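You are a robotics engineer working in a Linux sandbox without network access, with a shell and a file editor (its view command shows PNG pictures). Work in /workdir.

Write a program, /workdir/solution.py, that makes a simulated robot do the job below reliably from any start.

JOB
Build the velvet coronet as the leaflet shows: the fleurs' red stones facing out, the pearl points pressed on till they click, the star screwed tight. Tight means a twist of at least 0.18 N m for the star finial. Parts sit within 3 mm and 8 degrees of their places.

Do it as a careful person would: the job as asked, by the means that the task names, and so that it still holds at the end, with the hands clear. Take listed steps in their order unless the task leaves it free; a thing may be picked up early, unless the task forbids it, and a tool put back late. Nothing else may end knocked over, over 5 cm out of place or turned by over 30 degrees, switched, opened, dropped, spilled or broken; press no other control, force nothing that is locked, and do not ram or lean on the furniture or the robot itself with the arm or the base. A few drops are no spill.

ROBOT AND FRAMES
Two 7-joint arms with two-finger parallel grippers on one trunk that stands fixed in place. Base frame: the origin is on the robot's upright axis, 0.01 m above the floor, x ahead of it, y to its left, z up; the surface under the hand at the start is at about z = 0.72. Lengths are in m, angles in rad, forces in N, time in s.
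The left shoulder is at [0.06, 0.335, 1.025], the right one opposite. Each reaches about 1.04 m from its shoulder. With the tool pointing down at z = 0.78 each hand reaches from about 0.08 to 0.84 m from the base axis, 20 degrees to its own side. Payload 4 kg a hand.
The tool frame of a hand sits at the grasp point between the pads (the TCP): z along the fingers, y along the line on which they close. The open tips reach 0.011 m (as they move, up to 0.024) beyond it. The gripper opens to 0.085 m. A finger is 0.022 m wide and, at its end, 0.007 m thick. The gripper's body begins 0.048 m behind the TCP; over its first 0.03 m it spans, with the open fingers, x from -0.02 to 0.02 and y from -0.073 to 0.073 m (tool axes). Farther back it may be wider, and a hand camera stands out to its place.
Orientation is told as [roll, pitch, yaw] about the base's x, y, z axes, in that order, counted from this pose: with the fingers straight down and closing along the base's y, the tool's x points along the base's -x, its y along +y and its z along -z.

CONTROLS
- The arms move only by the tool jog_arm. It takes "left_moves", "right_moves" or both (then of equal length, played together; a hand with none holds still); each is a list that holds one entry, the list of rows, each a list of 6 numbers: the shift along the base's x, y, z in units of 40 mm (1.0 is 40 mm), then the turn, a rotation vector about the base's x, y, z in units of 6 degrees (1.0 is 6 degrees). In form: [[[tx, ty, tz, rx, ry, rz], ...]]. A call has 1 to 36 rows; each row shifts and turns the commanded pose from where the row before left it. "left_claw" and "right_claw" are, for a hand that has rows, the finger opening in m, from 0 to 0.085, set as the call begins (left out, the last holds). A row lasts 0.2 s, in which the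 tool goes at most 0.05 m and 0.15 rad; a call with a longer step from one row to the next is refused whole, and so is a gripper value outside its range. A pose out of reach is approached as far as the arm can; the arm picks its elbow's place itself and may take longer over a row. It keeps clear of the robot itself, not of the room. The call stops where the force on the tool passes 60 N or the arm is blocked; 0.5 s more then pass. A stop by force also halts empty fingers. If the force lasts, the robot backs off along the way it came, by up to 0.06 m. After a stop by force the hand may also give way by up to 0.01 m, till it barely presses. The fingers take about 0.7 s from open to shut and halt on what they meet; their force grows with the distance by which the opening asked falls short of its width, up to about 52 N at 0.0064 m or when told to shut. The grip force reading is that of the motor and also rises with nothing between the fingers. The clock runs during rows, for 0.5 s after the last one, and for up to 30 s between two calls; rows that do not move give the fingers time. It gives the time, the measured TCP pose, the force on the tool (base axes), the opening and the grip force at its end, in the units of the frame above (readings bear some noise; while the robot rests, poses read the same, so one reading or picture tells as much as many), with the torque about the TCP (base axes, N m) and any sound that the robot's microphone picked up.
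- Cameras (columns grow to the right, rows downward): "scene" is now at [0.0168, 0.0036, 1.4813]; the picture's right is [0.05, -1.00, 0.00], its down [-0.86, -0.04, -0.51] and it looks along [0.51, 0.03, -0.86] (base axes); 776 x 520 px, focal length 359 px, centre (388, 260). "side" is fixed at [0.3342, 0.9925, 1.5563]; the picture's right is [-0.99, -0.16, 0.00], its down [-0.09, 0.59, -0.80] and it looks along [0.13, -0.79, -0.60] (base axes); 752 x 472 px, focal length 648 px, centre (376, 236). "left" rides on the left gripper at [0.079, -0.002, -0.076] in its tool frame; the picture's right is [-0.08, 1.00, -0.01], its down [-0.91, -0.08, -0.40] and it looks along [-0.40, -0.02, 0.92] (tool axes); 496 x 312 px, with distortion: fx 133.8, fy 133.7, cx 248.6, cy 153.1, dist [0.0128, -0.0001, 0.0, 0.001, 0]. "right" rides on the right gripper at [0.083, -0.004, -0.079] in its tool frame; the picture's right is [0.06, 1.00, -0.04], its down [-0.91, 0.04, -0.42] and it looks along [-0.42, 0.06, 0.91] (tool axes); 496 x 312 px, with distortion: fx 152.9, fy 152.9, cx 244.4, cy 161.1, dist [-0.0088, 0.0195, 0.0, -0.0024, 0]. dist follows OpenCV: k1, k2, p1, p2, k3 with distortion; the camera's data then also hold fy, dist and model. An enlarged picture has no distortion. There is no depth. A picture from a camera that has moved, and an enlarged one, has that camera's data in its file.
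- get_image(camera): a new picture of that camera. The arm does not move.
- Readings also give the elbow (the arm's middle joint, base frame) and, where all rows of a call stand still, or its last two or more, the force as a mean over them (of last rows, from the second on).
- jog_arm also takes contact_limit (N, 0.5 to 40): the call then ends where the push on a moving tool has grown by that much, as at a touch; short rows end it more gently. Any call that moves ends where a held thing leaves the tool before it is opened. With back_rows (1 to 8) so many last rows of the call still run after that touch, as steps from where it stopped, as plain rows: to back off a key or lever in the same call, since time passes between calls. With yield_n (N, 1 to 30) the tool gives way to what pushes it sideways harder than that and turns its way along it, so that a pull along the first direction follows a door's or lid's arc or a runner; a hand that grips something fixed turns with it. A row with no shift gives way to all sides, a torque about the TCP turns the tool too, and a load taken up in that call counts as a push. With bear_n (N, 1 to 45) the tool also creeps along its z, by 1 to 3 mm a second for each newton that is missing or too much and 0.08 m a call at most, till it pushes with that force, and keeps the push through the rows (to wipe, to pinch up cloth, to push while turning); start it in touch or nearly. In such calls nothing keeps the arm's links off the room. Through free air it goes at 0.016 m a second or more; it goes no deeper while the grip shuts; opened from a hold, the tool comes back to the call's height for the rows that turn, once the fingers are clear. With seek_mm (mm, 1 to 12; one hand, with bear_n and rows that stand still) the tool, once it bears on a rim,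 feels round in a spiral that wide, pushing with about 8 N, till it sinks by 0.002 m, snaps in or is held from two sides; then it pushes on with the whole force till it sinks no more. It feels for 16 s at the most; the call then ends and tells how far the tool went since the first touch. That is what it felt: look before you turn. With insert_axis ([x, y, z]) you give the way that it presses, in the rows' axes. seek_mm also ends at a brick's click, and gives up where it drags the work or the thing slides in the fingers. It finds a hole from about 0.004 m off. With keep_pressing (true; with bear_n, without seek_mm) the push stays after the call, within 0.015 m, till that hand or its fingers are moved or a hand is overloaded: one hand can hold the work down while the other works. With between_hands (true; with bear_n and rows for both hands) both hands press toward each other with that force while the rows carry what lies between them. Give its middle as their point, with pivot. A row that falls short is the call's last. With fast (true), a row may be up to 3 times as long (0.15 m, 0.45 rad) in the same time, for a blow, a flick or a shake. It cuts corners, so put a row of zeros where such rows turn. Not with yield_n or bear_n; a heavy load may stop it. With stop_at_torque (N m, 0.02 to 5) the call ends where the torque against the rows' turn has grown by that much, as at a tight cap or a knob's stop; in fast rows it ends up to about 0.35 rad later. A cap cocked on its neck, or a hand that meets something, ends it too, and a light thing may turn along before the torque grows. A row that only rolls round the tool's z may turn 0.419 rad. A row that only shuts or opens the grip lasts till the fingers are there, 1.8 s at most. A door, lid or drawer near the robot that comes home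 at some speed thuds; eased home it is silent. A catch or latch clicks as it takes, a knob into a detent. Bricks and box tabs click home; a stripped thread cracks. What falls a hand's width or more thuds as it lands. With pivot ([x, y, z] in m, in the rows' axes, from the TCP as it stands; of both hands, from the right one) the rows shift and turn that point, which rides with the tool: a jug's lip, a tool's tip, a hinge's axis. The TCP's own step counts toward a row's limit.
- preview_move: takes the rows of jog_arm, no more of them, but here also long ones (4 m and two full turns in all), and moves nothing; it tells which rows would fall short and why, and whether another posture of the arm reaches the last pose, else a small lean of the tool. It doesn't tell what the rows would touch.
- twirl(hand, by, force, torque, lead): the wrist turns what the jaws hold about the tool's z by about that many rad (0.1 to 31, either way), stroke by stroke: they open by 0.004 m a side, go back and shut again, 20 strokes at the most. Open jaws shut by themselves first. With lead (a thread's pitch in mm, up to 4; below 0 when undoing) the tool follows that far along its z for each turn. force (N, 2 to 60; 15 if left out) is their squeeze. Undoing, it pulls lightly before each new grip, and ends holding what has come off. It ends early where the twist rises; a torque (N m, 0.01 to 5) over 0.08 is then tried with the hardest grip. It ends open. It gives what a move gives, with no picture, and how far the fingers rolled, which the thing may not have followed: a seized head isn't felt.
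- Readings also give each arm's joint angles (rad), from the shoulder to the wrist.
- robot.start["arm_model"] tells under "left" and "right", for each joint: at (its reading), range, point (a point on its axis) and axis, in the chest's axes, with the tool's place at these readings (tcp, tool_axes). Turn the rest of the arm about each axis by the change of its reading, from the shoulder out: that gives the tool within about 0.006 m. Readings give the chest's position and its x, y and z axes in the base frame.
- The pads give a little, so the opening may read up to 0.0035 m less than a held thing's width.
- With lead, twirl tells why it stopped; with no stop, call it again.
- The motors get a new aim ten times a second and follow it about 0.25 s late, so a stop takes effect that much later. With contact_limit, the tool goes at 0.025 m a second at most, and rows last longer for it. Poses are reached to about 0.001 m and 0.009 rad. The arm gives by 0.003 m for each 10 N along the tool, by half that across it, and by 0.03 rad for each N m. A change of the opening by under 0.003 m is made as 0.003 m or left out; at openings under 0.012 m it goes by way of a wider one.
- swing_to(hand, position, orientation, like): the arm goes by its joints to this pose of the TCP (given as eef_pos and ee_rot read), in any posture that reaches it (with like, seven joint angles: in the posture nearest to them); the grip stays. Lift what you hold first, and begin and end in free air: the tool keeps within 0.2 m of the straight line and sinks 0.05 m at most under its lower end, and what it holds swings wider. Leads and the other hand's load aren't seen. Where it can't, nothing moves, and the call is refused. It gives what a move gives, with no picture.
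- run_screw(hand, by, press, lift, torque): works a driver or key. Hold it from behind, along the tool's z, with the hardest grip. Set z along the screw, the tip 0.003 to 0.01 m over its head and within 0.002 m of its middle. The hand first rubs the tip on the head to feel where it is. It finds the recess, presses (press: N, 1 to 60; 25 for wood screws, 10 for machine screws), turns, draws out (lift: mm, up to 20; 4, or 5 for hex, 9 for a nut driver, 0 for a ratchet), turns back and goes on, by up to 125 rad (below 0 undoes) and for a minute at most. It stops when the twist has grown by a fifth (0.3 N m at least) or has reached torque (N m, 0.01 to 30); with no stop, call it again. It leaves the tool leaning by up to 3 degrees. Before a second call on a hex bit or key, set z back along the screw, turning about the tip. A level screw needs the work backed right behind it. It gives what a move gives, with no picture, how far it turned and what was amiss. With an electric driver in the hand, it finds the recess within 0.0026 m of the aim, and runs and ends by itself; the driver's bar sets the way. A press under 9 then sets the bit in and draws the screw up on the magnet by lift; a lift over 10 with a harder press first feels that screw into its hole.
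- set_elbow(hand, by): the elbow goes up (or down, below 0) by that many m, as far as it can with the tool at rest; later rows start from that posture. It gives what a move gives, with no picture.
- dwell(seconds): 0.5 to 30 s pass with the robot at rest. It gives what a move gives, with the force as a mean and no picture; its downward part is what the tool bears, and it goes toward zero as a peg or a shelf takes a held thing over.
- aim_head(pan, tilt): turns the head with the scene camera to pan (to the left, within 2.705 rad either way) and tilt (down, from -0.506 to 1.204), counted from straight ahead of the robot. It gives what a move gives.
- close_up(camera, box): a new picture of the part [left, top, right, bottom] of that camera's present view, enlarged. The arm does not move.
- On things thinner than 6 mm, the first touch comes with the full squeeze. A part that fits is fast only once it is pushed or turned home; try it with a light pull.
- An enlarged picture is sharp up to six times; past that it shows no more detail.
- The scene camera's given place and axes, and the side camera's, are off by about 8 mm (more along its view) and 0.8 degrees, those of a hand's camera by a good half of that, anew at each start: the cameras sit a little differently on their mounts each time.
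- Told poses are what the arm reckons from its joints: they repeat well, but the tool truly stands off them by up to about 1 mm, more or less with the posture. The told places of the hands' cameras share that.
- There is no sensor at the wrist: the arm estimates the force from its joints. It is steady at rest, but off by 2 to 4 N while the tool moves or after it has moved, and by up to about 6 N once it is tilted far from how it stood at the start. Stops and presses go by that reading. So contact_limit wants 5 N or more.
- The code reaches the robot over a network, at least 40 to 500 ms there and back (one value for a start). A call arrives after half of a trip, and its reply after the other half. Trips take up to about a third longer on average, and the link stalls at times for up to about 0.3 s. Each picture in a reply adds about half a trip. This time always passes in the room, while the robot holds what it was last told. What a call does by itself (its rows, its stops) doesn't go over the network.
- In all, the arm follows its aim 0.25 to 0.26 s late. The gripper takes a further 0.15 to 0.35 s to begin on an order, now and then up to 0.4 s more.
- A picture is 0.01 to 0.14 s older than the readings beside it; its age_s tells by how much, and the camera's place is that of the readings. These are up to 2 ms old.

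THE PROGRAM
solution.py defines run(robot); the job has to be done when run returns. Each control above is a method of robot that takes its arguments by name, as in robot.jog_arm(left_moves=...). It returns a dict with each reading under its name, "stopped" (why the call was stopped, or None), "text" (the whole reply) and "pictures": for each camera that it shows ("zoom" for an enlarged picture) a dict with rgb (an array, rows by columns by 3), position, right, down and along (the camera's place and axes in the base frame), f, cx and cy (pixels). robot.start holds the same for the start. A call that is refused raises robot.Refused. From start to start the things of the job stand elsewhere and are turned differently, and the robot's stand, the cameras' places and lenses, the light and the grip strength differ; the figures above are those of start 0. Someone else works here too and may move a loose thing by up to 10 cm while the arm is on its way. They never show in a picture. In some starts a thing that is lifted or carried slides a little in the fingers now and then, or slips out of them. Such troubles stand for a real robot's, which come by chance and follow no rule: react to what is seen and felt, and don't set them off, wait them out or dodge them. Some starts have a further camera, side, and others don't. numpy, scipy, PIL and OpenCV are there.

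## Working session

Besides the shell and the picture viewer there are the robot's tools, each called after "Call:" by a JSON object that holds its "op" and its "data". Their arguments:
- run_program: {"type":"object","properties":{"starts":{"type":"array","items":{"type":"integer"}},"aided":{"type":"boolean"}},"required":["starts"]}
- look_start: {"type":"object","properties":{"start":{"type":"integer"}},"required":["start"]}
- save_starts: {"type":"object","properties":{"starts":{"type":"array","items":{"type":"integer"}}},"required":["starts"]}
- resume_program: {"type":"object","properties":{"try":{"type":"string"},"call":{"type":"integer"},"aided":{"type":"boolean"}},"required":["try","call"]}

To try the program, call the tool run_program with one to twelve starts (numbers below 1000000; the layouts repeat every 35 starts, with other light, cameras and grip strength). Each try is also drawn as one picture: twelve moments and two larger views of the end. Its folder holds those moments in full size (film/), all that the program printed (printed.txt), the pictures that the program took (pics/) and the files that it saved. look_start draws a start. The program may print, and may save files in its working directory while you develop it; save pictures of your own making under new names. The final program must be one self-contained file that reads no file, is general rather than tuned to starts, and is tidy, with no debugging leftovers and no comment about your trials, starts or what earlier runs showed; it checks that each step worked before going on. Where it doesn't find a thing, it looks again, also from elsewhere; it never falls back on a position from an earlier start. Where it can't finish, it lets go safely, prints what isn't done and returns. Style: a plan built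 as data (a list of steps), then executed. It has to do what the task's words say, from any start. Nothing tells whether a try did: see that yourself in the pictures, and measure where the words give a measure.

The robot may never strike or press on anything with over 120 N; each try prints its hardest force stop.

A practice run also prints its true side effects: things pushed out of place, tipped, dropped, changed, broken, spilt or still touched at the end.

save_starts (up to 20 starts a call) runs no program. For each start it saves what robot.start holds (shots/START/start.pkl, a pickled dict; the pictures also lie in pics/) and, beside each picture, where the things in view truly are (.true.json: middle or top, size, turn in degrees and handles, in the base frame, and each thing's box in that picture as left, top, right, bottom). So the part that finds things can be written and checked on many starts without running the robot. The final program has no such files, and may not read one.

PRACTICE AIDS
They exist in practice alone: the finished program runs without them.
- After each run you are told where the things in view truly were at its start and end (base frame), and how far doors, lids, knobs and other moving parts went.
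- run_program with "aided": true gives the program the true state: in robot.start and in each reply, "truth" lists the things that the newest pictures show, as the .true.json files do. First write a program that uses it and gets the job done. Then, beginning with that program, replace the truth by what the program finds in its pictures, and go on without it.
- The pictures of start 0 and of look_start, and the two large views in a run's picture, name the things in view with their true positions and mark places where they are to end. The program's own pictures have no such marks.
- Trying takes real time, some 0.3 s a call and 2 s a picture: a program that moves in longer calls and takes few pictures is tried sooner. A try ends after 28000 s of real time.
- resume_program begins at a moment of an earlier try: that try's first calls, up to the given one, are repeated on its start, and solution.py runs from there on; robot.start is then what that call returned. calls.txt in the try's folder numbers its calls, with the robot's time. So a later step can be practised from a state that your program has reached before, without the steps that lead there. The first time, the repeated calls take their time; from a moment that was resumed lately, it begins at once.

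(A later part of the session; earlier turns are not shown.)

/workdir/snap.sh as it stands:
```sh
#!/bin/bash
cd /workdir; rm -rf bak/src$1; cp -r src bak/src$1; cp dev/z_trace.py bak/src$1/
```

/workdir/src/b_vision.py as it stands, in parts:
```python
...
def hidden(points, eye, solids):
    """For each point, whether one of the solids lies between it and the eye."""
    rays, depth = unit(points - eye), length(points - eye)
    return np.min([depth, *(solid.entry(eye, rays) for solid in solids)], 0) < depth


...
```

```bash
cd /workdir && ./snap.sh 029
```

```text
(no output)
```

Call:
{"op": "run_program", "data": {"starts": [78,79,81,86,88,89,105,106,107,108,109,110], "aided": true}}

```text
start 78: the program ran to its end; ended at 1618 s after 917 calls; force stops 0; side effects: none; picture: runs/029_start78/film.png
truly, at the start (base frame, m): coronet band middle [0.479, 0.057, 0.808], turned -76.0 degrees; velvet dome middle [0.353, 0.253, 0.769], turned -76.0 degrees; silver arch middle [0.463, 0.281, 0.774], turned -76.0 degrees; gold arch middle [0.525, 0.297, 0.777], turned -76.0 degrees; gold fleur middle [0.406, -0.102, 0.762], turned 90.0 degrees; gold fleur middle [0.481, -0.098, 0.763], turned 104.0 degrees; gold fleur middle [0.55, -0.08, 0.763], turned 104.0 degrees; gold fleur middle [0.618, -0.063, 0.763], turned 104.0 degrees; gold collar middle [0.439, -0.218, 0.736], turned -32.0 degrees; blue orb middle [0.547, -0.212, 0.745], turned -76.0 degrees; pearl point middle [0.506, -0.284, 0.729], turned 29.0 degrees; pearl point middle [0.54, -0.252, 0.738], turned 27.0 degrees; pearl point middle [0.454, -0.297, 0.729], turned 178.0 degrees; pearl point middle [0.709, -0.256, 0.729], turned 113.0 degrees; star finial middle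 [0.594, -0.27, 0.728], turned 172.0 degrees; coronet board middle [0.479, 0.057, 0.734], turned -76.0 degrees
truly, at the end (base frame, m): coronet band middle [0.479, 0.058, 0.808], turned -77.0 degrees; velvet dome middle [0.479, 0.057, 0.789], turned -84.0 degrees; silver arch middle [0.478, 0.057, 0.794], turned -77.0 degrees; gold arch middle [0.479, 0.057, 0.797], turned -168.0 degrees; gold fleur middle [0.406, 0.041, 0.788], turned -166.0 degrees; gold fleur middle [0.462, 0.13, 0.788], turned 103.0 degrees; gold fleur middle [0.496, -0.016, 0.788], turned -77.0 degrees; gold fleur middle [0.552, 0.075, 0.788], turned 13.0 degrees; gold collar middle [0.479, 0.058, 0.844], turned -111.0 degrees; blue orb middle [0.479, 0.057, 0.862], turned 117.0 degrees; pearl point middle [0.518, 0.12, 0.791], turned -15.0 degrees; pearl point middle [0.541, 0.019, 0.791], turned -35.0 degrees; pearl point middle [0.416, 0.097, 0.791], turned -8.0 degrees; pearl point middle [0.44, -0.005, 0.791], turned -80.0 degrees; star finial middle [0.479, 0.058, 0.895], turned 74.0 degrees
The coronet is built.
real 3181 wait 2848 cpu 201 calls 917 pics 194

start 79: the program ran to its end; ended at 1305 s after 807 calls; force stops 0; side effects: none; picture: runs/029_start79/film.png
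truly, at the start (base frame, m): coronet band middle [0.483, 0.073, 0.825], turned -95.0 degrees; velvet dome middle [0.427, 0.301, 0.786], turned -95.0 degrees; silver arch middle [0.54, 0.292, 0.791], turned -95.0 degrees; gold arch middle [0.604, 0.287, 0.794], turned -95.0 degrees; gold fleur middle [0.366, -0.043, 0.779], turned 99.0 degrees; gold fleur middle [0.436, -0.076, 0.78], turned 85.0 degrees; gold fleur middle [0.507, -0.081, 0.78], turned 85.0 degrees; gold fleur middle [0.578, -0.087, 0.78], turned 85.0 degrees; gold collar middle [0.373, -0.226, 0.753], turned 128.0 degrees; blue orb middle [0.448, -0.23, 0.762], turned 43.0 degrees; pearl point middle [0.357, -0.104, 0.755], turned 34.0 degrees; pearl point middle [0.336, -0.134, 0.755], turned 151.0 degrees; pearl point middle [0.382, -0.175, 0.755], turned -23.0 degrees; pearl point middle [0.586, -0.253, 0.755], turned -41.0 degrees; star finial middle [0.545, -0.212, 0.767], turned -95.0 degrees; coronet board middle [0.483, 0.073, 0.751], turned -95.0 degrees
truly, at the end (base frame, m): coronet band middle [0.483, 0.074, 0.825], turned -94.0 degrees; velvet dome middle [0.483, 0.073, 0.806], turned -125.0 degrees; silver arch middle [0.483, 0.074, 0.811], turned 85.0 degrees; gold arch middle [0.482, 0.074, 0.814], turned 176.0 degrees; gold fleur middle [0.477, -0.001, 0.806], turned -94.0 degrees; gold fleur middle [0.488, 0.15, 0.806], turned 87.0 degrees; gold fleur middle [0.407, 0.08, 0.806], turned 177.0 degrees; gold fleur middle [0.558, 0.069, 0.806], turned -4.0 degrees; gold collar middle [0.482, 0.074, 0.861], turned -128.0 degrees; blue orb middle [0.483, 0.075, 0.88], turned 23.0 degrees; pearl point middle [0.427, 0.025, 0.809], turned -18.0 degrees; pearl point middle [0.539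, 0.123, 0.809], turned -125.0 degrees; pearl point middle [0.531, 0.018, 0.809], turned -21.0 degrees; pearl point middle [0.434, 0.13, 0.809], turned -89.0 degrees; star finial middle [0.483, 0.074, 0.914], turned 62.0 degrees
The coronet is built.
real 2541 wait 2192 cpu 216 calls 807 pics 181

start 81: the program ran to its end; ended at 1549 s after 772 calls; force stops 0; side effects: none; picture: runs/029_start81/film.png
truly, at the start (base frame, m): coronet band middle [0.553, 0.009, 0.823], turned -97.0 degrees; velvet dome middle [0.507, 0.241, 0.784], turned -97.0 degrees; silver arch middle [0.621, 0.226, 0.788], turned -97.0 degrees; gold arch middle [0.723, 0.304, 0.787], turned 24.0 degrees; gold fleur middle [0.431, -0.143, 0.776], turned 94.0 degrees; gold fleur middle [0.498, -0.139, 0.777], turned 83.0 degrees; gold fleur middle [0.569, -0.148, 0.777], turned 83.0 degrees; gold fleur middle [0.641, -0.157, 0.777], turned 83.0 degrees; gold collar middle [0.493, -0.301, 0.75], turned 92.0 degrees; blue orb middle [0.518, -0.27, 0.759], turned -97.0 degrees; pearl point middle [0.387, -0.296, 0.752], turned -77.0 degrees; pearl point middle [0.433, -0.284, 0.752], turned 14.0 degrees; pearl point middle [0.408, -0.25, 0.752], turned 125.0 degrees; pearl point middle [0.633, -0.218, 0.762], turned -97.0 degrees; star finial middle [0.668, -0.317, 0.747], turned -44.0 degrees; coronet board middle [0.553, 0.009, 0.748], turned -97.0 degrees
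truly, at the end (base frame, m): coronet band middle [0.554, 0.01, 0.823], turned -98.0 degrees; velvet dome middle [0.554, 0.01, 0.804], turned 38.0 degrees; silver arch middle [0.554, 0.01, 0.809], turned 83.0 degrees; gold arch middle [0.555, 0.01, 0.812], turned -8.0 degrees; gold fleur middle [0.543, -0.066, 0.803], turned -98.0 degrees; gold fleur middle [0.479, 0.02, 0.803], turned 171.0 degrees; gold fleur middle [0.564, 0.085, 0.803], turned 82.0 degrees; gold fleur middle [0.629, 0.0, 0.803], turned -8.0 degrees; gold collar middle [0.555, 0.01, 0.859], turned -9.0 degrees; blue orb middle [0.555, 0.01, 0.878], turned -129.0 degrees; pearl point middle [0.494, -0.036, 0.806], turned -173.0 degrees; pearl point middle [0.509, 0.069, 0.806], turned 83.0 degrees; pearl point middle [0.614, 0.055, 0.806], turned -127.0 degrees; pearl point middle [0.599, -0.05, 0.806], turned -119.0 degrees; star finial middle [0.554, 0.009, 0.912], turned -146.0 degrees
The coronet is built.
real 2788 wait 2544 cpu 177 calls 772 pics 170

start 86: the program ran to its end; ended at 1292 s after 716 calls; force stops 0; side effects: none; picture: runs/029_start86/film.png
truly, at the start (base frame, m): coronet band middle [0.461, 0.037, 0.818], turned -96.0 degrees; velvet dome middle [0.411, 0.264, 0.78], turned -96.0 degrees; silver arch middle [0.523, 0.252, 0.785], turned -96.0 degrees; gold arch middle [0.587, 0.246, 0.788], turned -96.0 degrees; gold fleur middle [0.351, -0.082, 0.773], turned 84.0 degrees; gold fleur middle [0.41, -0.109, 0.774], turned 84.0 degrees; gold fleur middle [0.48, -0.117, 0.774], turned 84.0 degrees; gold fleur middle [0.55, -0.124, 0.774], turned 84.0 degrees; gold collar middle [0.348, -0.23, 0.747], turned -96.0 degrees; blue orb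 middle [0.431, -0.239, 0.755], turned -96.0 degrees; pearl point middle [0.299, -0.239, 0.748], turned 173.0 degrees; pearl point middle [0.343, -0.32, 0.74], turned -50.0 degrees; pearl point middle [0.473, -0.177, 0.759], turned -96.0 degrees; pearl point middle [0.561, -0.306, 0.745], turned -62.0 degrees; star finial middle [0.423, -0.307, 0.739], turned 61.0 degrees; coronet board middle [0.461, 0.037, 0.745], turned -96.0 degrees
truly, at the end (base frame, m): coronet band middle [0.46, 0.037, 0.818], turned -94.0 degrees; velvet dome middle [0.461, 0.037, 0.799], turned -62.0 degrees; silver arch middle [0.46, 0.038, 0.805], turned 86.0 degrees; gold arch middle [0.46, 0.037, 0.807], turned -4.0 degrees; gold fleur middle [0.455, -0.038, 0.799], turned -95.0 degrees; gold fleur middle [0.535, 0.032, 0.799], turned -4.0 degrees; gold fleur middle [0.466, 0.112, 0.799], turned 87.0 degrees; gold fleur middle [0.385, 0.042, 0.799], turned 176.0 degrees; gold collar middle [0.46, 0.037, 0.854], turned -89.0 degrees; blue orb middle [0.459, 0.037, 0.873], turned 51.0 degrees; pearl point middle [0.516, 0.085, 0.802], turned -154.0 degrees; pearl point middle [0.412, 0.093, 0.802], turned -22.0 degrees; pearl point middle [0.508, -0.019, 0.802], turned -120.0 degrees; pearl point middle [0.404, -0.011, 0.802], turned 96.0 degrees; star finial middle [0.46, 0.037, 0.906], turned 123.0 degrees
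The coronet is built.
real 2205 wait 1932 cpu 170 calls 716 pics 173

start 88: the program ran to its end; ended at 1295 s after 783 calls; force stops 0; side effects: none; picture: runs/029_start88/film.png
truly, at the start (base frame, m): coronet band middle [0.588, 0.018, 0.817], turned -80.0 degrees; velvet dome middle [0.482, 0.217, 0.779], turned -80.0 degrees; silver arch middle [0.59, 0.236, 0.784], turned -80.0 degrees; gold arch middle [0.696, 0.333, 0.778], turned 130.0 degrees; gold fleur middle [0.511, -0.144, 0.773], turned 100.0 degrees; gold fleur middle [0.579, -0.132, 0.773], turned 100.0 degrees; gold fleur middle [0.646, -0.121, 0.773], turned 100.0 degrees; gold fleur middle [0.714, -0.109, 0.773], turned 100.0 degrees; gold collar middle [0.553, -0.261, 0.747], turned -80.0 degrees; blue orb middle [0.665, -0.287, 0.755], turned -42.0 degrees; pearl point middle [0.508, -0.218, 0.759], turned -108.0 degrees; pearl point middle [0.502, -0.19, 0.749], turned -167.0 degrees; pearl point middle [0.533, -0.336, 0.74], turned -107.0 degrees; pearl point middle [0.78, -0.304, 0.74], turned 84.0 degrees; star finial middle [0.713, -0.234, 0.761], turned -80.0 degrees; coronet board middle [0.588, 0.018, 0.745], turned -80.0 degrees
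truly, at the end (base frame, m): coronet band middle [0.588, 0.02, 0.817], turned -83.0 degrees; velvet dome middle [0.589, 0.02, 0.798], turned 10.0 degrees; silver arch middle [0.588, 0.021, 0.803], turned 97.0 degrees; gold arch middle [0.589, 0.02, 0.806], turned -173.0 degrees; gold fleur middle [0.597, -0.052, 0.798], turned -82.0 degrees; gold fleur middle [0.661, 0.029, 0.798], turned 7.0 degrees; gold fleur middle [0.58, 0.093, 0.798], turned 98.0 degrees; gold fleur middle [0.516, 0.012, 0.798], turned -173.0 degrees; gold collar middle [0.588, 0.021, 0.852], turned -34.0 degrees; blue orb middle [0.588, 0.02, 0.87], turned 14.0 degrees; pearl point middle [0.645, -0.024, 0.801], turned -30.0 degrees; pearl point middle [0.633, 0.077, 0.801], turned -159.0 degrees; pearl point middle [0.532, 0.065, 0.801], turned -94.0 degrees; pearl point middle [0.544, -0.036, 0.801], turned -26.0 degrees; star finial middle [0.588, 0.02, 0.902], turned 21.0 degrees
The coronet is built.
real 2526 wait 2256 cpu 166 calls 783 pics 171

start 89: the program ran to its end; ended at 1742 s after 850 calls; force stops 0; side effects: none; picture: runs/029_start89/film.png
truly, at the start (base frame, m): coronet band middle [0.458, -0.071, 0.822], turned -89.0 degrees; velvet dome middle [0.382, 0.143, 0.784], turned -89.0 degrees; silver arch middle [0.493, 0.145, 0.789], turned -89.0 degrees; gold arch middle [0.592, 0.201, 0.787], turned 177.0 degrees; gold fleur middle [0.365, -0.191, 0.777], turned 76.0 degrees; gold fleur middle [0.426, -0.219, 0.778], turned 91.0 degrees; gold fleur middle [0.494, -0.217, 0.778], turned 91.0 degrees; gold fleur middle [0.563, -0.216, 0.778], turned 91.0 degrees; gold collar middle [0.342, -0.395, 0.749], turned -36.0 degrees; blue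 orb middle [0.425, -0.387, 0.76], turned -151.0 degrees; pearl point middle [0.484, -0.407, 0.745], turned -89.0 degrees; pearl point middle [0.528, -0.41, 0.745], turned 150.0 degrees; pearl point middle [0.495, -0.276, 0.764], turned -89.0 degrees; pearl point middle [0.564, -0.275, 0.764], turned -89.0 degrees; star finial middle [0.584, -0.406, 0.744], turned 44.0 degrees; coronet board middle [0.458, -0.071, 0.75], turned -89.0 degrees
truly, at the end (base frame, m): coronet band middle [0.459, -0.071, 0.822], turned -91.0 degrees; velvet dome middle [0.459, -0.071, 0.803], turned 123.0 degrees; silver arch middle [0.459, -0.071, 0.808], turned 89.0 degrees; gold arch middle [0.458, -0.071, 0.811], turned 179.0 degrees; gold fleur middle [0.458, -0.145, 0.803], turned -90.0 degrees; gold fleur middle [0.46, 0.002, 0.803], turned 89.0 degrees; gold fleur middle [0.386, -0.07, 0.803], turned 179.0 degrees; gold fleur middle [0.532, -0.072, 0.803], turned -1.0 degrees; gold collar middle [0.458, -0.071, 0.857], turned -133.0 degrees; blue orb middle [0.458, -0.071, 0.875], turned -11.0 degrees; pearl point middle [0.409, -0.02, 0.806], turned 35.0 degrees; pearl point middle [0.408, -0.121, 0.806], turned -168.0 degrees; pearl point middle [0.51, -0.021, 0.806], turned -131.0 degrees; pearl point middle [0.509, -0.122, 0.806], turned -139.0 degrees; star finial middle [0.459, -0.071, 0.907], turned -78.0 degrees
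truly, parts that move: teal mailer left inner wall turns from 90 (shut) to 0 (open) degrees: -0 at the start, -0 to -0 on the way, -0 at the end
The coronet is built.
real 3123 wait 2841 cpu 172 calls 850 pics 183

start 105: the program ran to its end; ended at 1236 s after 722 calls; force stops 0; side effects: none; picture: runs/029_start105/film.png
truly, at the start (base frame, m): coronet band middle [0.476, 0.056, 0.803], turned -101.0 degrees; velvet dome middle [0.447, 0.278, 0.765], turned -101.0 degrees; silver arch middle [0.554, 0.257, 0.77], turned -101.0 degrees; gold arch middle [0.614, 0.245, 0.773], turned -101.0 degrees; gold fleur middle [0.348, -0.066, 0.759], turned 82.0 degrees; gold fleur middle [0.415, -0.08, 0.759], turned 79.0 degrees; gold fleur middle [0.481, -0.093, 0.759], turned 79.0 degrees; gold fleur middle [0.548, -0.106, 0.759], turned 79.0 degrees; gold collar middle [0.296, -0.234, 0.73], turned 133.0 degrees; blue orb middle [0.425, -0.205, 0.742], turned -101.0 degrees; pearl point middle [0.347, -0.111, 0.735], turned 94.0 degrees; pearl point middle [0.403, -0.137, 0.745], turned -101.0 degrees; pearl point middle [0.42, -0.257, 0.732], turned -103.0 degrees; pearl point middle [0.537, -0.163, 0.745], turned -101.0 degrees; star finial middle [0.47, -0.327, 0.726], turned -119.0 degrees; coronet board middle [0.476, 0.056, 0.732], turned -101.0 degrees
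truly, at the end (base frame, m): coronet band middle [0.474, 0.057, 0.803], turned -101.0 degrees; velvet dome middle [0.474, 0.057, 0.784], turned 92.0 degrees; silver arch middle [0.475, 0.057, 0.789], turned -101.0 degrees; gold arch middle [0.475, 0.057, 0.792], turned 169.0 degrees; gold fleur middle [0.488, 0.127, 0.784], turned 79.0 degrees; gold fleur middle [0.403, 0.071, 0.784], turned 169.0 degrees; gold fleur middle [0.545, 0.043, 0.784], turned -11.0 degrees; gold fleur middle [0.46, -0.014, 0.784], turned -101.0 degrees; gold collar middle [0.474, 0.056, 0.837], turned -110.0 degrees; blue orb middle [0.475, 0.057, 0.855], turned 92.0 degrees; pearl point middle [0.435, 0.116, 0.787], turned 89.0 degrees; pearl point middle [0.514, -0.002, 0.787], turned -125.0 degrees; pearl point middle [0.415, 0.017, 0.787], turned -117.0 degrees; pearl point middle [0.533, 0.096, 0.787], turned 23.0 degrees; star finial middle [0.474, 0.057, 0.887], turned 88.0 degrees
truly, parts that move: teal mailer left inner wall turns from 90 (shut) to 0 (open) degrees: -0 at the start, -0 to -0 on the way, -0 at the end; teal mailer left front ear turns from 90 (shut) to 0 (open) degrees: -0 at the start, -0 to -0 on the way, -0 at the end; teal mailer left outer wall turns from 90 (shut) to 0 (open) degrees: -0 at the start, -0 to -0 on the way, -0 at the end
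The coronet is built.
real 2326 wait 2025 cpu 190 calls 722 pics 172

start 106: the program ran to its end; ended at 1272 s after 738 calls; force stops 0; side effects: none; picture: runs/029_start106/film.png
truly, at the start (base frame, m): coronet band middle [0.554, 0.046, 0.814], turned -80.0 degrees; velvet dome middle [0.448, 0.243, 0.777], turned -80.0 degrees; silver arch middle [0.555, 0.262, 0.782], turned -80.0 degrees; gold arch middle [0.615, 0.272, 0.785], turned -80.0 degrees; gold fleur middle [0.472, -0.094, 0.77], turned 92.0 degrees; gold fleur middle [0.545, -0.103, 0.771], turned 100.0 degrees; gold fleur middle [0.612, -0.091, 0.771], turned 100.0 degrees; gold fleur middle [0.679, -0.08, 0.771], turned 100.0 degrees; gold collar middle [0.492, -0.201, 0.745], turned -161.0 degrees; blue orb middle [0.662, -0.279, 0.745], turned 12.0 degrees; pearl point middle [0.48, -0.304, 0.739], turned 14.0 degrees; pearl point middle [0.446, -0.194, 0.744], turned -166.0 degrees; pearl point middle [0.622, -0.149, 0.757], turned -80.0 degrees; pearl point middle [0.607, -0.291, 0.739], turned -169.0 degrees; star finial middle [0.725, -0.246, 0.743], turned -167.0 degrees; coronet board middle [0.554, 0.046, 0.744], turned -80.0 degrees
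truly, at the end (base frame, m): coronet band middle [0.555, 0.045, 0.814], turned -80.0 degrees; velvet dome middle [0.554, 0.046, 0.796], turned 131.0 degrees; silver arch middle [0.554, 0.045, 0.801], turned -80.0 degrees; gold arch middle [0.555, 0.046, 0.804], turned 10.0 degrees; gold fleur middle [0.567, -0.026, 0.796], turned -80.0 degrees; gold fleur middle [0.542, 0.117, 0.796], turned 100.0 degrees; gold fleur middle [0.626, 0.058, 0.796], turned 11.0 degrees; gold fleur middle [0.484, 0.033, 0.796], turned -170.0 degrees; gold collar middle [0.555, 0.046, 0.849], turned 133.0 degrees; blue orb middle [0.555, 0.046, 0.867], turned -8.0 degrees; pearl point middle [0.514, -0.012, 0.799], turned -93.0 degrees; pearl point middle [0.497, 0.086, 0.799], turned 112.0 degrees; pearl point middle [0.612, 0.004, 0.799], turned -34.0 degrees; pearl point middle [0.595, 0.103, 0.799], turned -65.0 degrees; star finial middle [0.555, 0.045, 0.899], turned 111.0 degrees
The coronet is built.
real 2448 wait 2169 cpu 148 calls 738 pics 162

start 107: the program ran to its end; ended at 1152 s after 694 calls; force stops 0; side effects: none; picture: runs/029_start107/film.png
truly, at the start (base frame, m): coronet band middle [0.487, 0.019, 0.823], turned -94.0 degrees; velvet dome middle [0.451, 0.331, 0.784], turned 126.0 degrees; silver arch middle [0.542, 0.236, 0.789], turned -94.0 degrees; gold arch middle [0.605, 0.232, 0.792], turned -94.0 degrees; gold fleur middle [0.372, -0.105, 0.777], turned 76.0 degrees; gold fleur middle [0.442, -0.129, 0.778], turned 86.0 degrees; gold fleur middle [0.512, -0.133, 0.778], turned 86.0 degrees; gold fleur middle [0.582, -0.138, 0.778], turned 86.0 degrees; gold collar middle [0.356, -0.248, 0.751], turned -55.0 degrees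; blue orb middle [0.538, -0.29, 0.76], turned 44.0 degrees; pearl point middle [0.491, -0.28, 0.753], turned 75.0 degrees; pearl point middle [0.478, -0.317, 0.748], turned -94.0 degrees; pearl point middle [0.508, -0.194, 0.764], turned -94.0 degrees; pearl point middle [0.6, -0.296, 0.753], turned -51.0 degrees; star finial middle [0.623, -0.316, 0.744], turned -84.0 degrees; coronet board middle [0.487, 0.019, 0.75], turned -94.0 degrees
truly, at the end (base frame, m): coronet band middle [0.488, 0.02, 0.823], turned -95.0 degrees; velvet dome middle [0.489, 0.02, 0.804], turned 115.0 degrees; silver arch middle [0.488, 0.02, 0.809], turned -95.0 degrees; gold arch middle [0.489, 0.019, 0.812], turned -5.0 degrees; gold fleur middle [0.481, -0.055, 0.804], turned -95.0 degrees; gold fleur middle [0.413, 0.026, 0.804], turned 175.0 degrees; gold fleur middle [0.562, 0.014, 0.804], turned -5.0 degrees; gold fleur middle [0.494, 0.095, 0.804], turned 85.0 degrees; gold collar middle [0.488, 0.02, 0.859], turned -109.0 degrees; blue orb middle [0.488, 0.02, 0.877], turned -104.0 degrees; pearl point middle [0.44, 0.076, 0.807], turned 39.0 degrees; pearl point middle [0.544, 0.067, 0.807], turned -103.0 degrees; pearl point middle [0.535, -0.036, 0.807], turned 145.0 degrees; pearl point middle [0.432, -0.028, 0.807], turned -139.0 degrees; star finial middle [0.488, 0.02, 0.91], turned -66.0 degrees
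truly, parts that move: teal mailer left inner wall turns from 90 (shut) to 0 (open) degrees: -0 at the start, -0 to -0 on the way, -0 at the end; teal mailer left front ear turns from 90 (shut) to 0 (open) degrees: -0 at the start, -0 to -0 on the way, -0 at the end
The coronet is built.
real 2098 wait 1782 cpu 168 calls 694 pics 158

start 108: the program ran to its end; ended at 1389 s after 769 calls; force stops 0; side effects: none; picture: runs/029_start108/film.png
truly, at the start (base frame, m): coronet band middle [0.45, 0.024, 0.815], turned -94.0 degrees; velvet dome middle [0.396, 0.24, 0.778], turned -94.0 degrees; silver arch middle [0.504, 0.232, 0.783], turned -94.0 degrees; gold arch middle [0.565, 0.227, 0.786], turned -94.0 degrees; gold fleur middle [0.348, -0.093, 0.771], turned 86.0 degrees; gold fleur middle [0.405, -0.117, 0.772], turned 86.0 degrees; gold fleur middle [0.473, -0.122, 0.772], turned 86.0 degrees; gold fleur middle [0.54, -0.128, 0.772], turned 86.0 degrees; gold collar middle [0.319, -0.233, 0.746], turned 33.0 degrees; blue orb middle [0.347, -0.318, 0.746], turned -141.0 degrees; pearl point middle [0.313, -0.142, 0.748], turned 25.0 degrees; pearl point middle [0.419, -0.28, 0.748], turned 176.0 degrees; pearl point middle [0.416, -0.322, 0.74], turned -24.0 degrees; pearl point middle [0.471, -0.331, 0.74], turned -138.0 degrees; star finial middle [0.54, -0.33, 0.739], turned 14.0 degrees; coronet board middle [0.45, 0.024, 0.745], turned -94.0 degrees
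truly, at the end (base frame, m): coronet band middle [0.448, 0.024, 0.815], turned -94.0 degrees; velvet dome middle [0.449, 0.024, 0.797], turned -161.0 degrees; silver arch middle [0.448, 0.024, 0.802], turned -94.0 degrees; gold arch middle [0.449, 0.024, 0.805], turned 176.0 degrees; gold fleur middle [0.521, 0.02, 0.797], turned -2.0 degrees; gold fleur middle [0.454, 0.096, 0.797], turned 86.0 degrees; gold fleur middle [0.444, -0.048, 0.797], turned -94.0 degrees; gold fleur middle [0.377, 0.029, 0.797], turned 176.0 degrees; gold collar middle [0.449, 0.024, 0.849], turned 176.0 degrees; blue orb middle [0.449, 0.024, 0.867], turned -27.0 degrees; pearl point middle [0.395, -0.022, 0.8], turned 115.0 degrees; pearl point middle [0.502, 0.071, 0.8], turned 115.0 degrees; pearl point middle [0.495, -0.029, 0.8], turned 86.0 degrees; pearl point middle [0.402, 0.077, 0.8], turned -63.0 degrees; star finial middle [0.448, 0.024, 0.899], turned 68.0 degrees
The coronet is built.
real 2591 wait 2306 cpu 168 calls 769 pics 157

start 109: the program ran to its end; ended at 1321 s after 778 calls; force stops 0; side effects: none; picture: runs/029_start109/film.png
truly, at the start (base frame, m): coronet band middle [0.577, 0.05, 0.808], turned -76.0 degrees; velvet dome middle [0.452, 0.247, 0.769], turned -76.0 degrees; silver arch middle [0.562, 0.274, 0.774], turned -76.0 degrees; gold arch middle [0.624, 0.29, 0.777], turned -76.0 degrees; gold fleur middle [0.522, -0.135, 0.762], turned 112.0 degrees; gold fleur middle [0.579, -0.104, 0.763], turned 104.0 degrees; gold fleur middle [0.648, -0.087, 0.763], turned 104.0 degrees; gold fleur middle [0.716, -0.07, 0.763], turned 104.0 degrees; gold collar middle [0.563, -0.238, 0.736], turned -76.0 degrees; blue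 orb middle [0.602, -0.267, 0.745], turned -110.0 degrees; pearl point middle [0.53, -0.187, 0.748], turned -25.0 degrees; pearl point middle [0.538, -0.276, 0.738], turned 159.0 degrees; pearl point middle [0.507, -0.222, 0.738], turned -179.0 degrees; pearl point middle [0.745, -0.23, 0.738], turned -118.0 degrees; star finial middle [0.755, -0.274, 0.728], turned -63.0 degrees; coronet board middle [0.577, 0.05, 0.734], turned -76.0 degrees
truly, at the end (base frame, m): coronet band middle [0.577, 0.05, 0.808], turned -76.0 degrees; velvet dome middle [0.577, 0.05, 0.789], turned -52.0 degrees; silver arch middle [0.577, 0.05, 0.794], turned -77.0 degrees; gold arch middle [0.577, 0.05, 0.797], turned -167.0 degrees; gold fleur middle [0.595, -0.022, 0.788], turned -76.0 degrees; gold fleur middle [0.65, 0.068, 0.788], turned 13.0 degrees; gold fleur middle [0.558, 0.123, 0.788], turned 104.0 degrees; gold fleur middle [0.504, 0.033, 0.788], turned -166.0 degrees; gold collar middle [0.576, 0.05, 0.844], turned 19.0 degrees; blue orb middle [0.576, 0.05, 0.862], turned 153.0 degrees; pearl point middle [0.64, 0.012, 0.792], turned -117.0 degrees; pearl point middle [0.615, 0.113, 0.792], turned -123.0 degrees; pearl point middle [0.514, 0.088, 0.792], turned -166.0 degrees; pearl point middle [0.538, -0.013, 0.792], turned 44.0 degrees; star finial middle [0.577, 0.05, 0.895], turned -26.0 degrees
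The coronet is built.
real 2466 wait 2207 cpu 156 calls 778 pics 174

start 110: the program ran to its end; ended at 1521 s after 750 calls; force stops 0; side effects: none; picture: runs/029_start110/film.png
truly, at the start (base frame, m): coronet band middle [0.535, 0.011, 0.813], turned -95.0 degrees; velvet dome middle [0.479, 0.239, 0.774], turned -95.0 degrees; silver arch middle [0.592, 0.23, 0.779], turned -95.0 degrees; gold arch middle [0.603, 0.319, 0.782], turned 174.0 degrees; gold fleur middle [0.416, -0.132, 0.768], turned 85.0 degrees; gold fleur middle [0.488, -0.138, 0.768], turned 85.0 degrees; gold fleur middle [0.559, -0.143, 0.768], turned 85.0 degrees; gold fleur middle [0.63, -0.149, 0.768], turned 85.0 degrees; gold collar middle [0.477, -0.301, 0.74], turned -94.0 degrees; blue orb middle [0.397, -0.24, 0.749], turned 51.0 degrees; pearl point middle [0.414, -0.3, 0.742], turned 178.0 degrees; pearl point middle [0.393, -0.18, 0.742], turned 39.0 degrees; pearl point middle [0.536, -0.355, 0.733], turned 70.0 degrees; pearl point middle [0.647, -0.304, 0.742], turned 147.0 degrees; star finial middle [0.601, -0.302, 0.742], turned 129.0 degrees; coronet board middle [0.535, 0.011, 0.739], turned -95.0 degrees
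truly, at the end (base frame, m): coronet band middle [0.534, 0.009, 0.813], turned -92.0 degrees; velvet dome middle [0.534, 0.009, 0.794], turned -102.0 degrees; silver arch middle [0.534, 0.009, 0.799], turned -93.0 degrees; gold arch middle [0.534, 0.009, 0.802], turned 177.0 degrees; gold fleur middle [0.531, -0.067, 0.793], turned -92.0 degrees; gold fleur middle [0.537, 0.085, 0.793], turned 88.0 degrees; gold fleur middle [0.458, 0.012, 0.793], turned 178.0 degrees; gold fleur middle [0.61, 0.007, 0.793], turned -2.0 degrees; gold collar middle [0.534, 0.009, 0.849], turned -96.0 degrees; blue orb middle [0.534, 0.009, 0.868], turned -98.0 degrees; pearl point middle [0.589, 0.059, 0.797], turned 91.0 degrees; pearl point middle [0.48, -0.041, 0.797], turned 86.0 degrees; pearl point middle [0.484, 0.064, 0.797], turned -67.0 degrees; pearl point middle [0.585, -0.045, 0.797], turned 86.0 degrees; star finial middle [0.534, 0.009, 0.901], turned -22.0 degrees
The coronet is built.
real 2872 wait 2607 cpu 157 calls 750 pics 161
```

```bash
cd /workdir && cat build.sh && ls runs | tail -5 && grep -c "" src/* && grep "TROUBLE\|inplace False\|passed\|blocked" runs/029_*/trace.txt | cut -c1-200 | head -50
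```

```text
#!/bin/bash
cd /workdir
if [ "$1" = final ]; then cat src/[a-y]_*.py > solution.py; else cat src/[a-y]_*.py $1 dev/z_trace.py dev/z_dev.py > solution.py; fi
python3 -c "import solution" && wc -l solution.py
029_start79
029_start81
029_start86
029_start88
029_start89
src/a_geom.py:103
src/b_vision.py:402
src/c_models.py:166
src/d_rig.py:268
src/e_parts.py:177
src/f_bench.py:130
src/g_motion.py:196
src/h_setup.py:166
src/i_sight.py:193
src/j_plan.py:182
src/k_work.py:391
runs/029_start105/trace.txt:[255] TROUBLE the part has slipped
runs/029_start105/trace.txt:[316] TROUBLE the pearl point at 225 degrees has not gone in
runs/029_start105/trace.txt:[563] TROUBLE the right hand has no free way
runs/029_start109/trace.txt:[398] TROUBLE the dome has not gone in
runs/029_start109/trace.txt:[490] TROUBLE the gold arch has not gone in
runs/029_start78/trace.txt:[499] TROUBLE the part has slipped
runs/029_start78/trace.txt:[901]  inplace False 0.52 (-0.3 1.5 -2.1 -12.4 4.0 1.5) e(1.2 -1.2 -0.1) t0/0
runs/029_start79/trace.txt:[491] TROUBLE the part has slipped
runs/029_start81/trace.txt:[437] TROUBLE the silver arch has not gone in
runs/029_start81/trace.txt:[559] TROUBLE the part has slipped
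runs/029_start86/trace.txt:[94] TROUBLE the part has slipped
runs/029_start88/trace.txt:[398] TROUBLE the part has slipped
runs/029_start89/trace.txt:[312] TROUBLE the fingers have not got hold of the part
runs/029_start89/trace.txt:[343] TROUBLE the pearl point is no longer where it was
runs/029_start89/trace.txt:[349] TROUBLE the pearl point is not where it seemed to be
runs/029_start89/trace.txt:[586] TROUBLE the orb has not gone in
```

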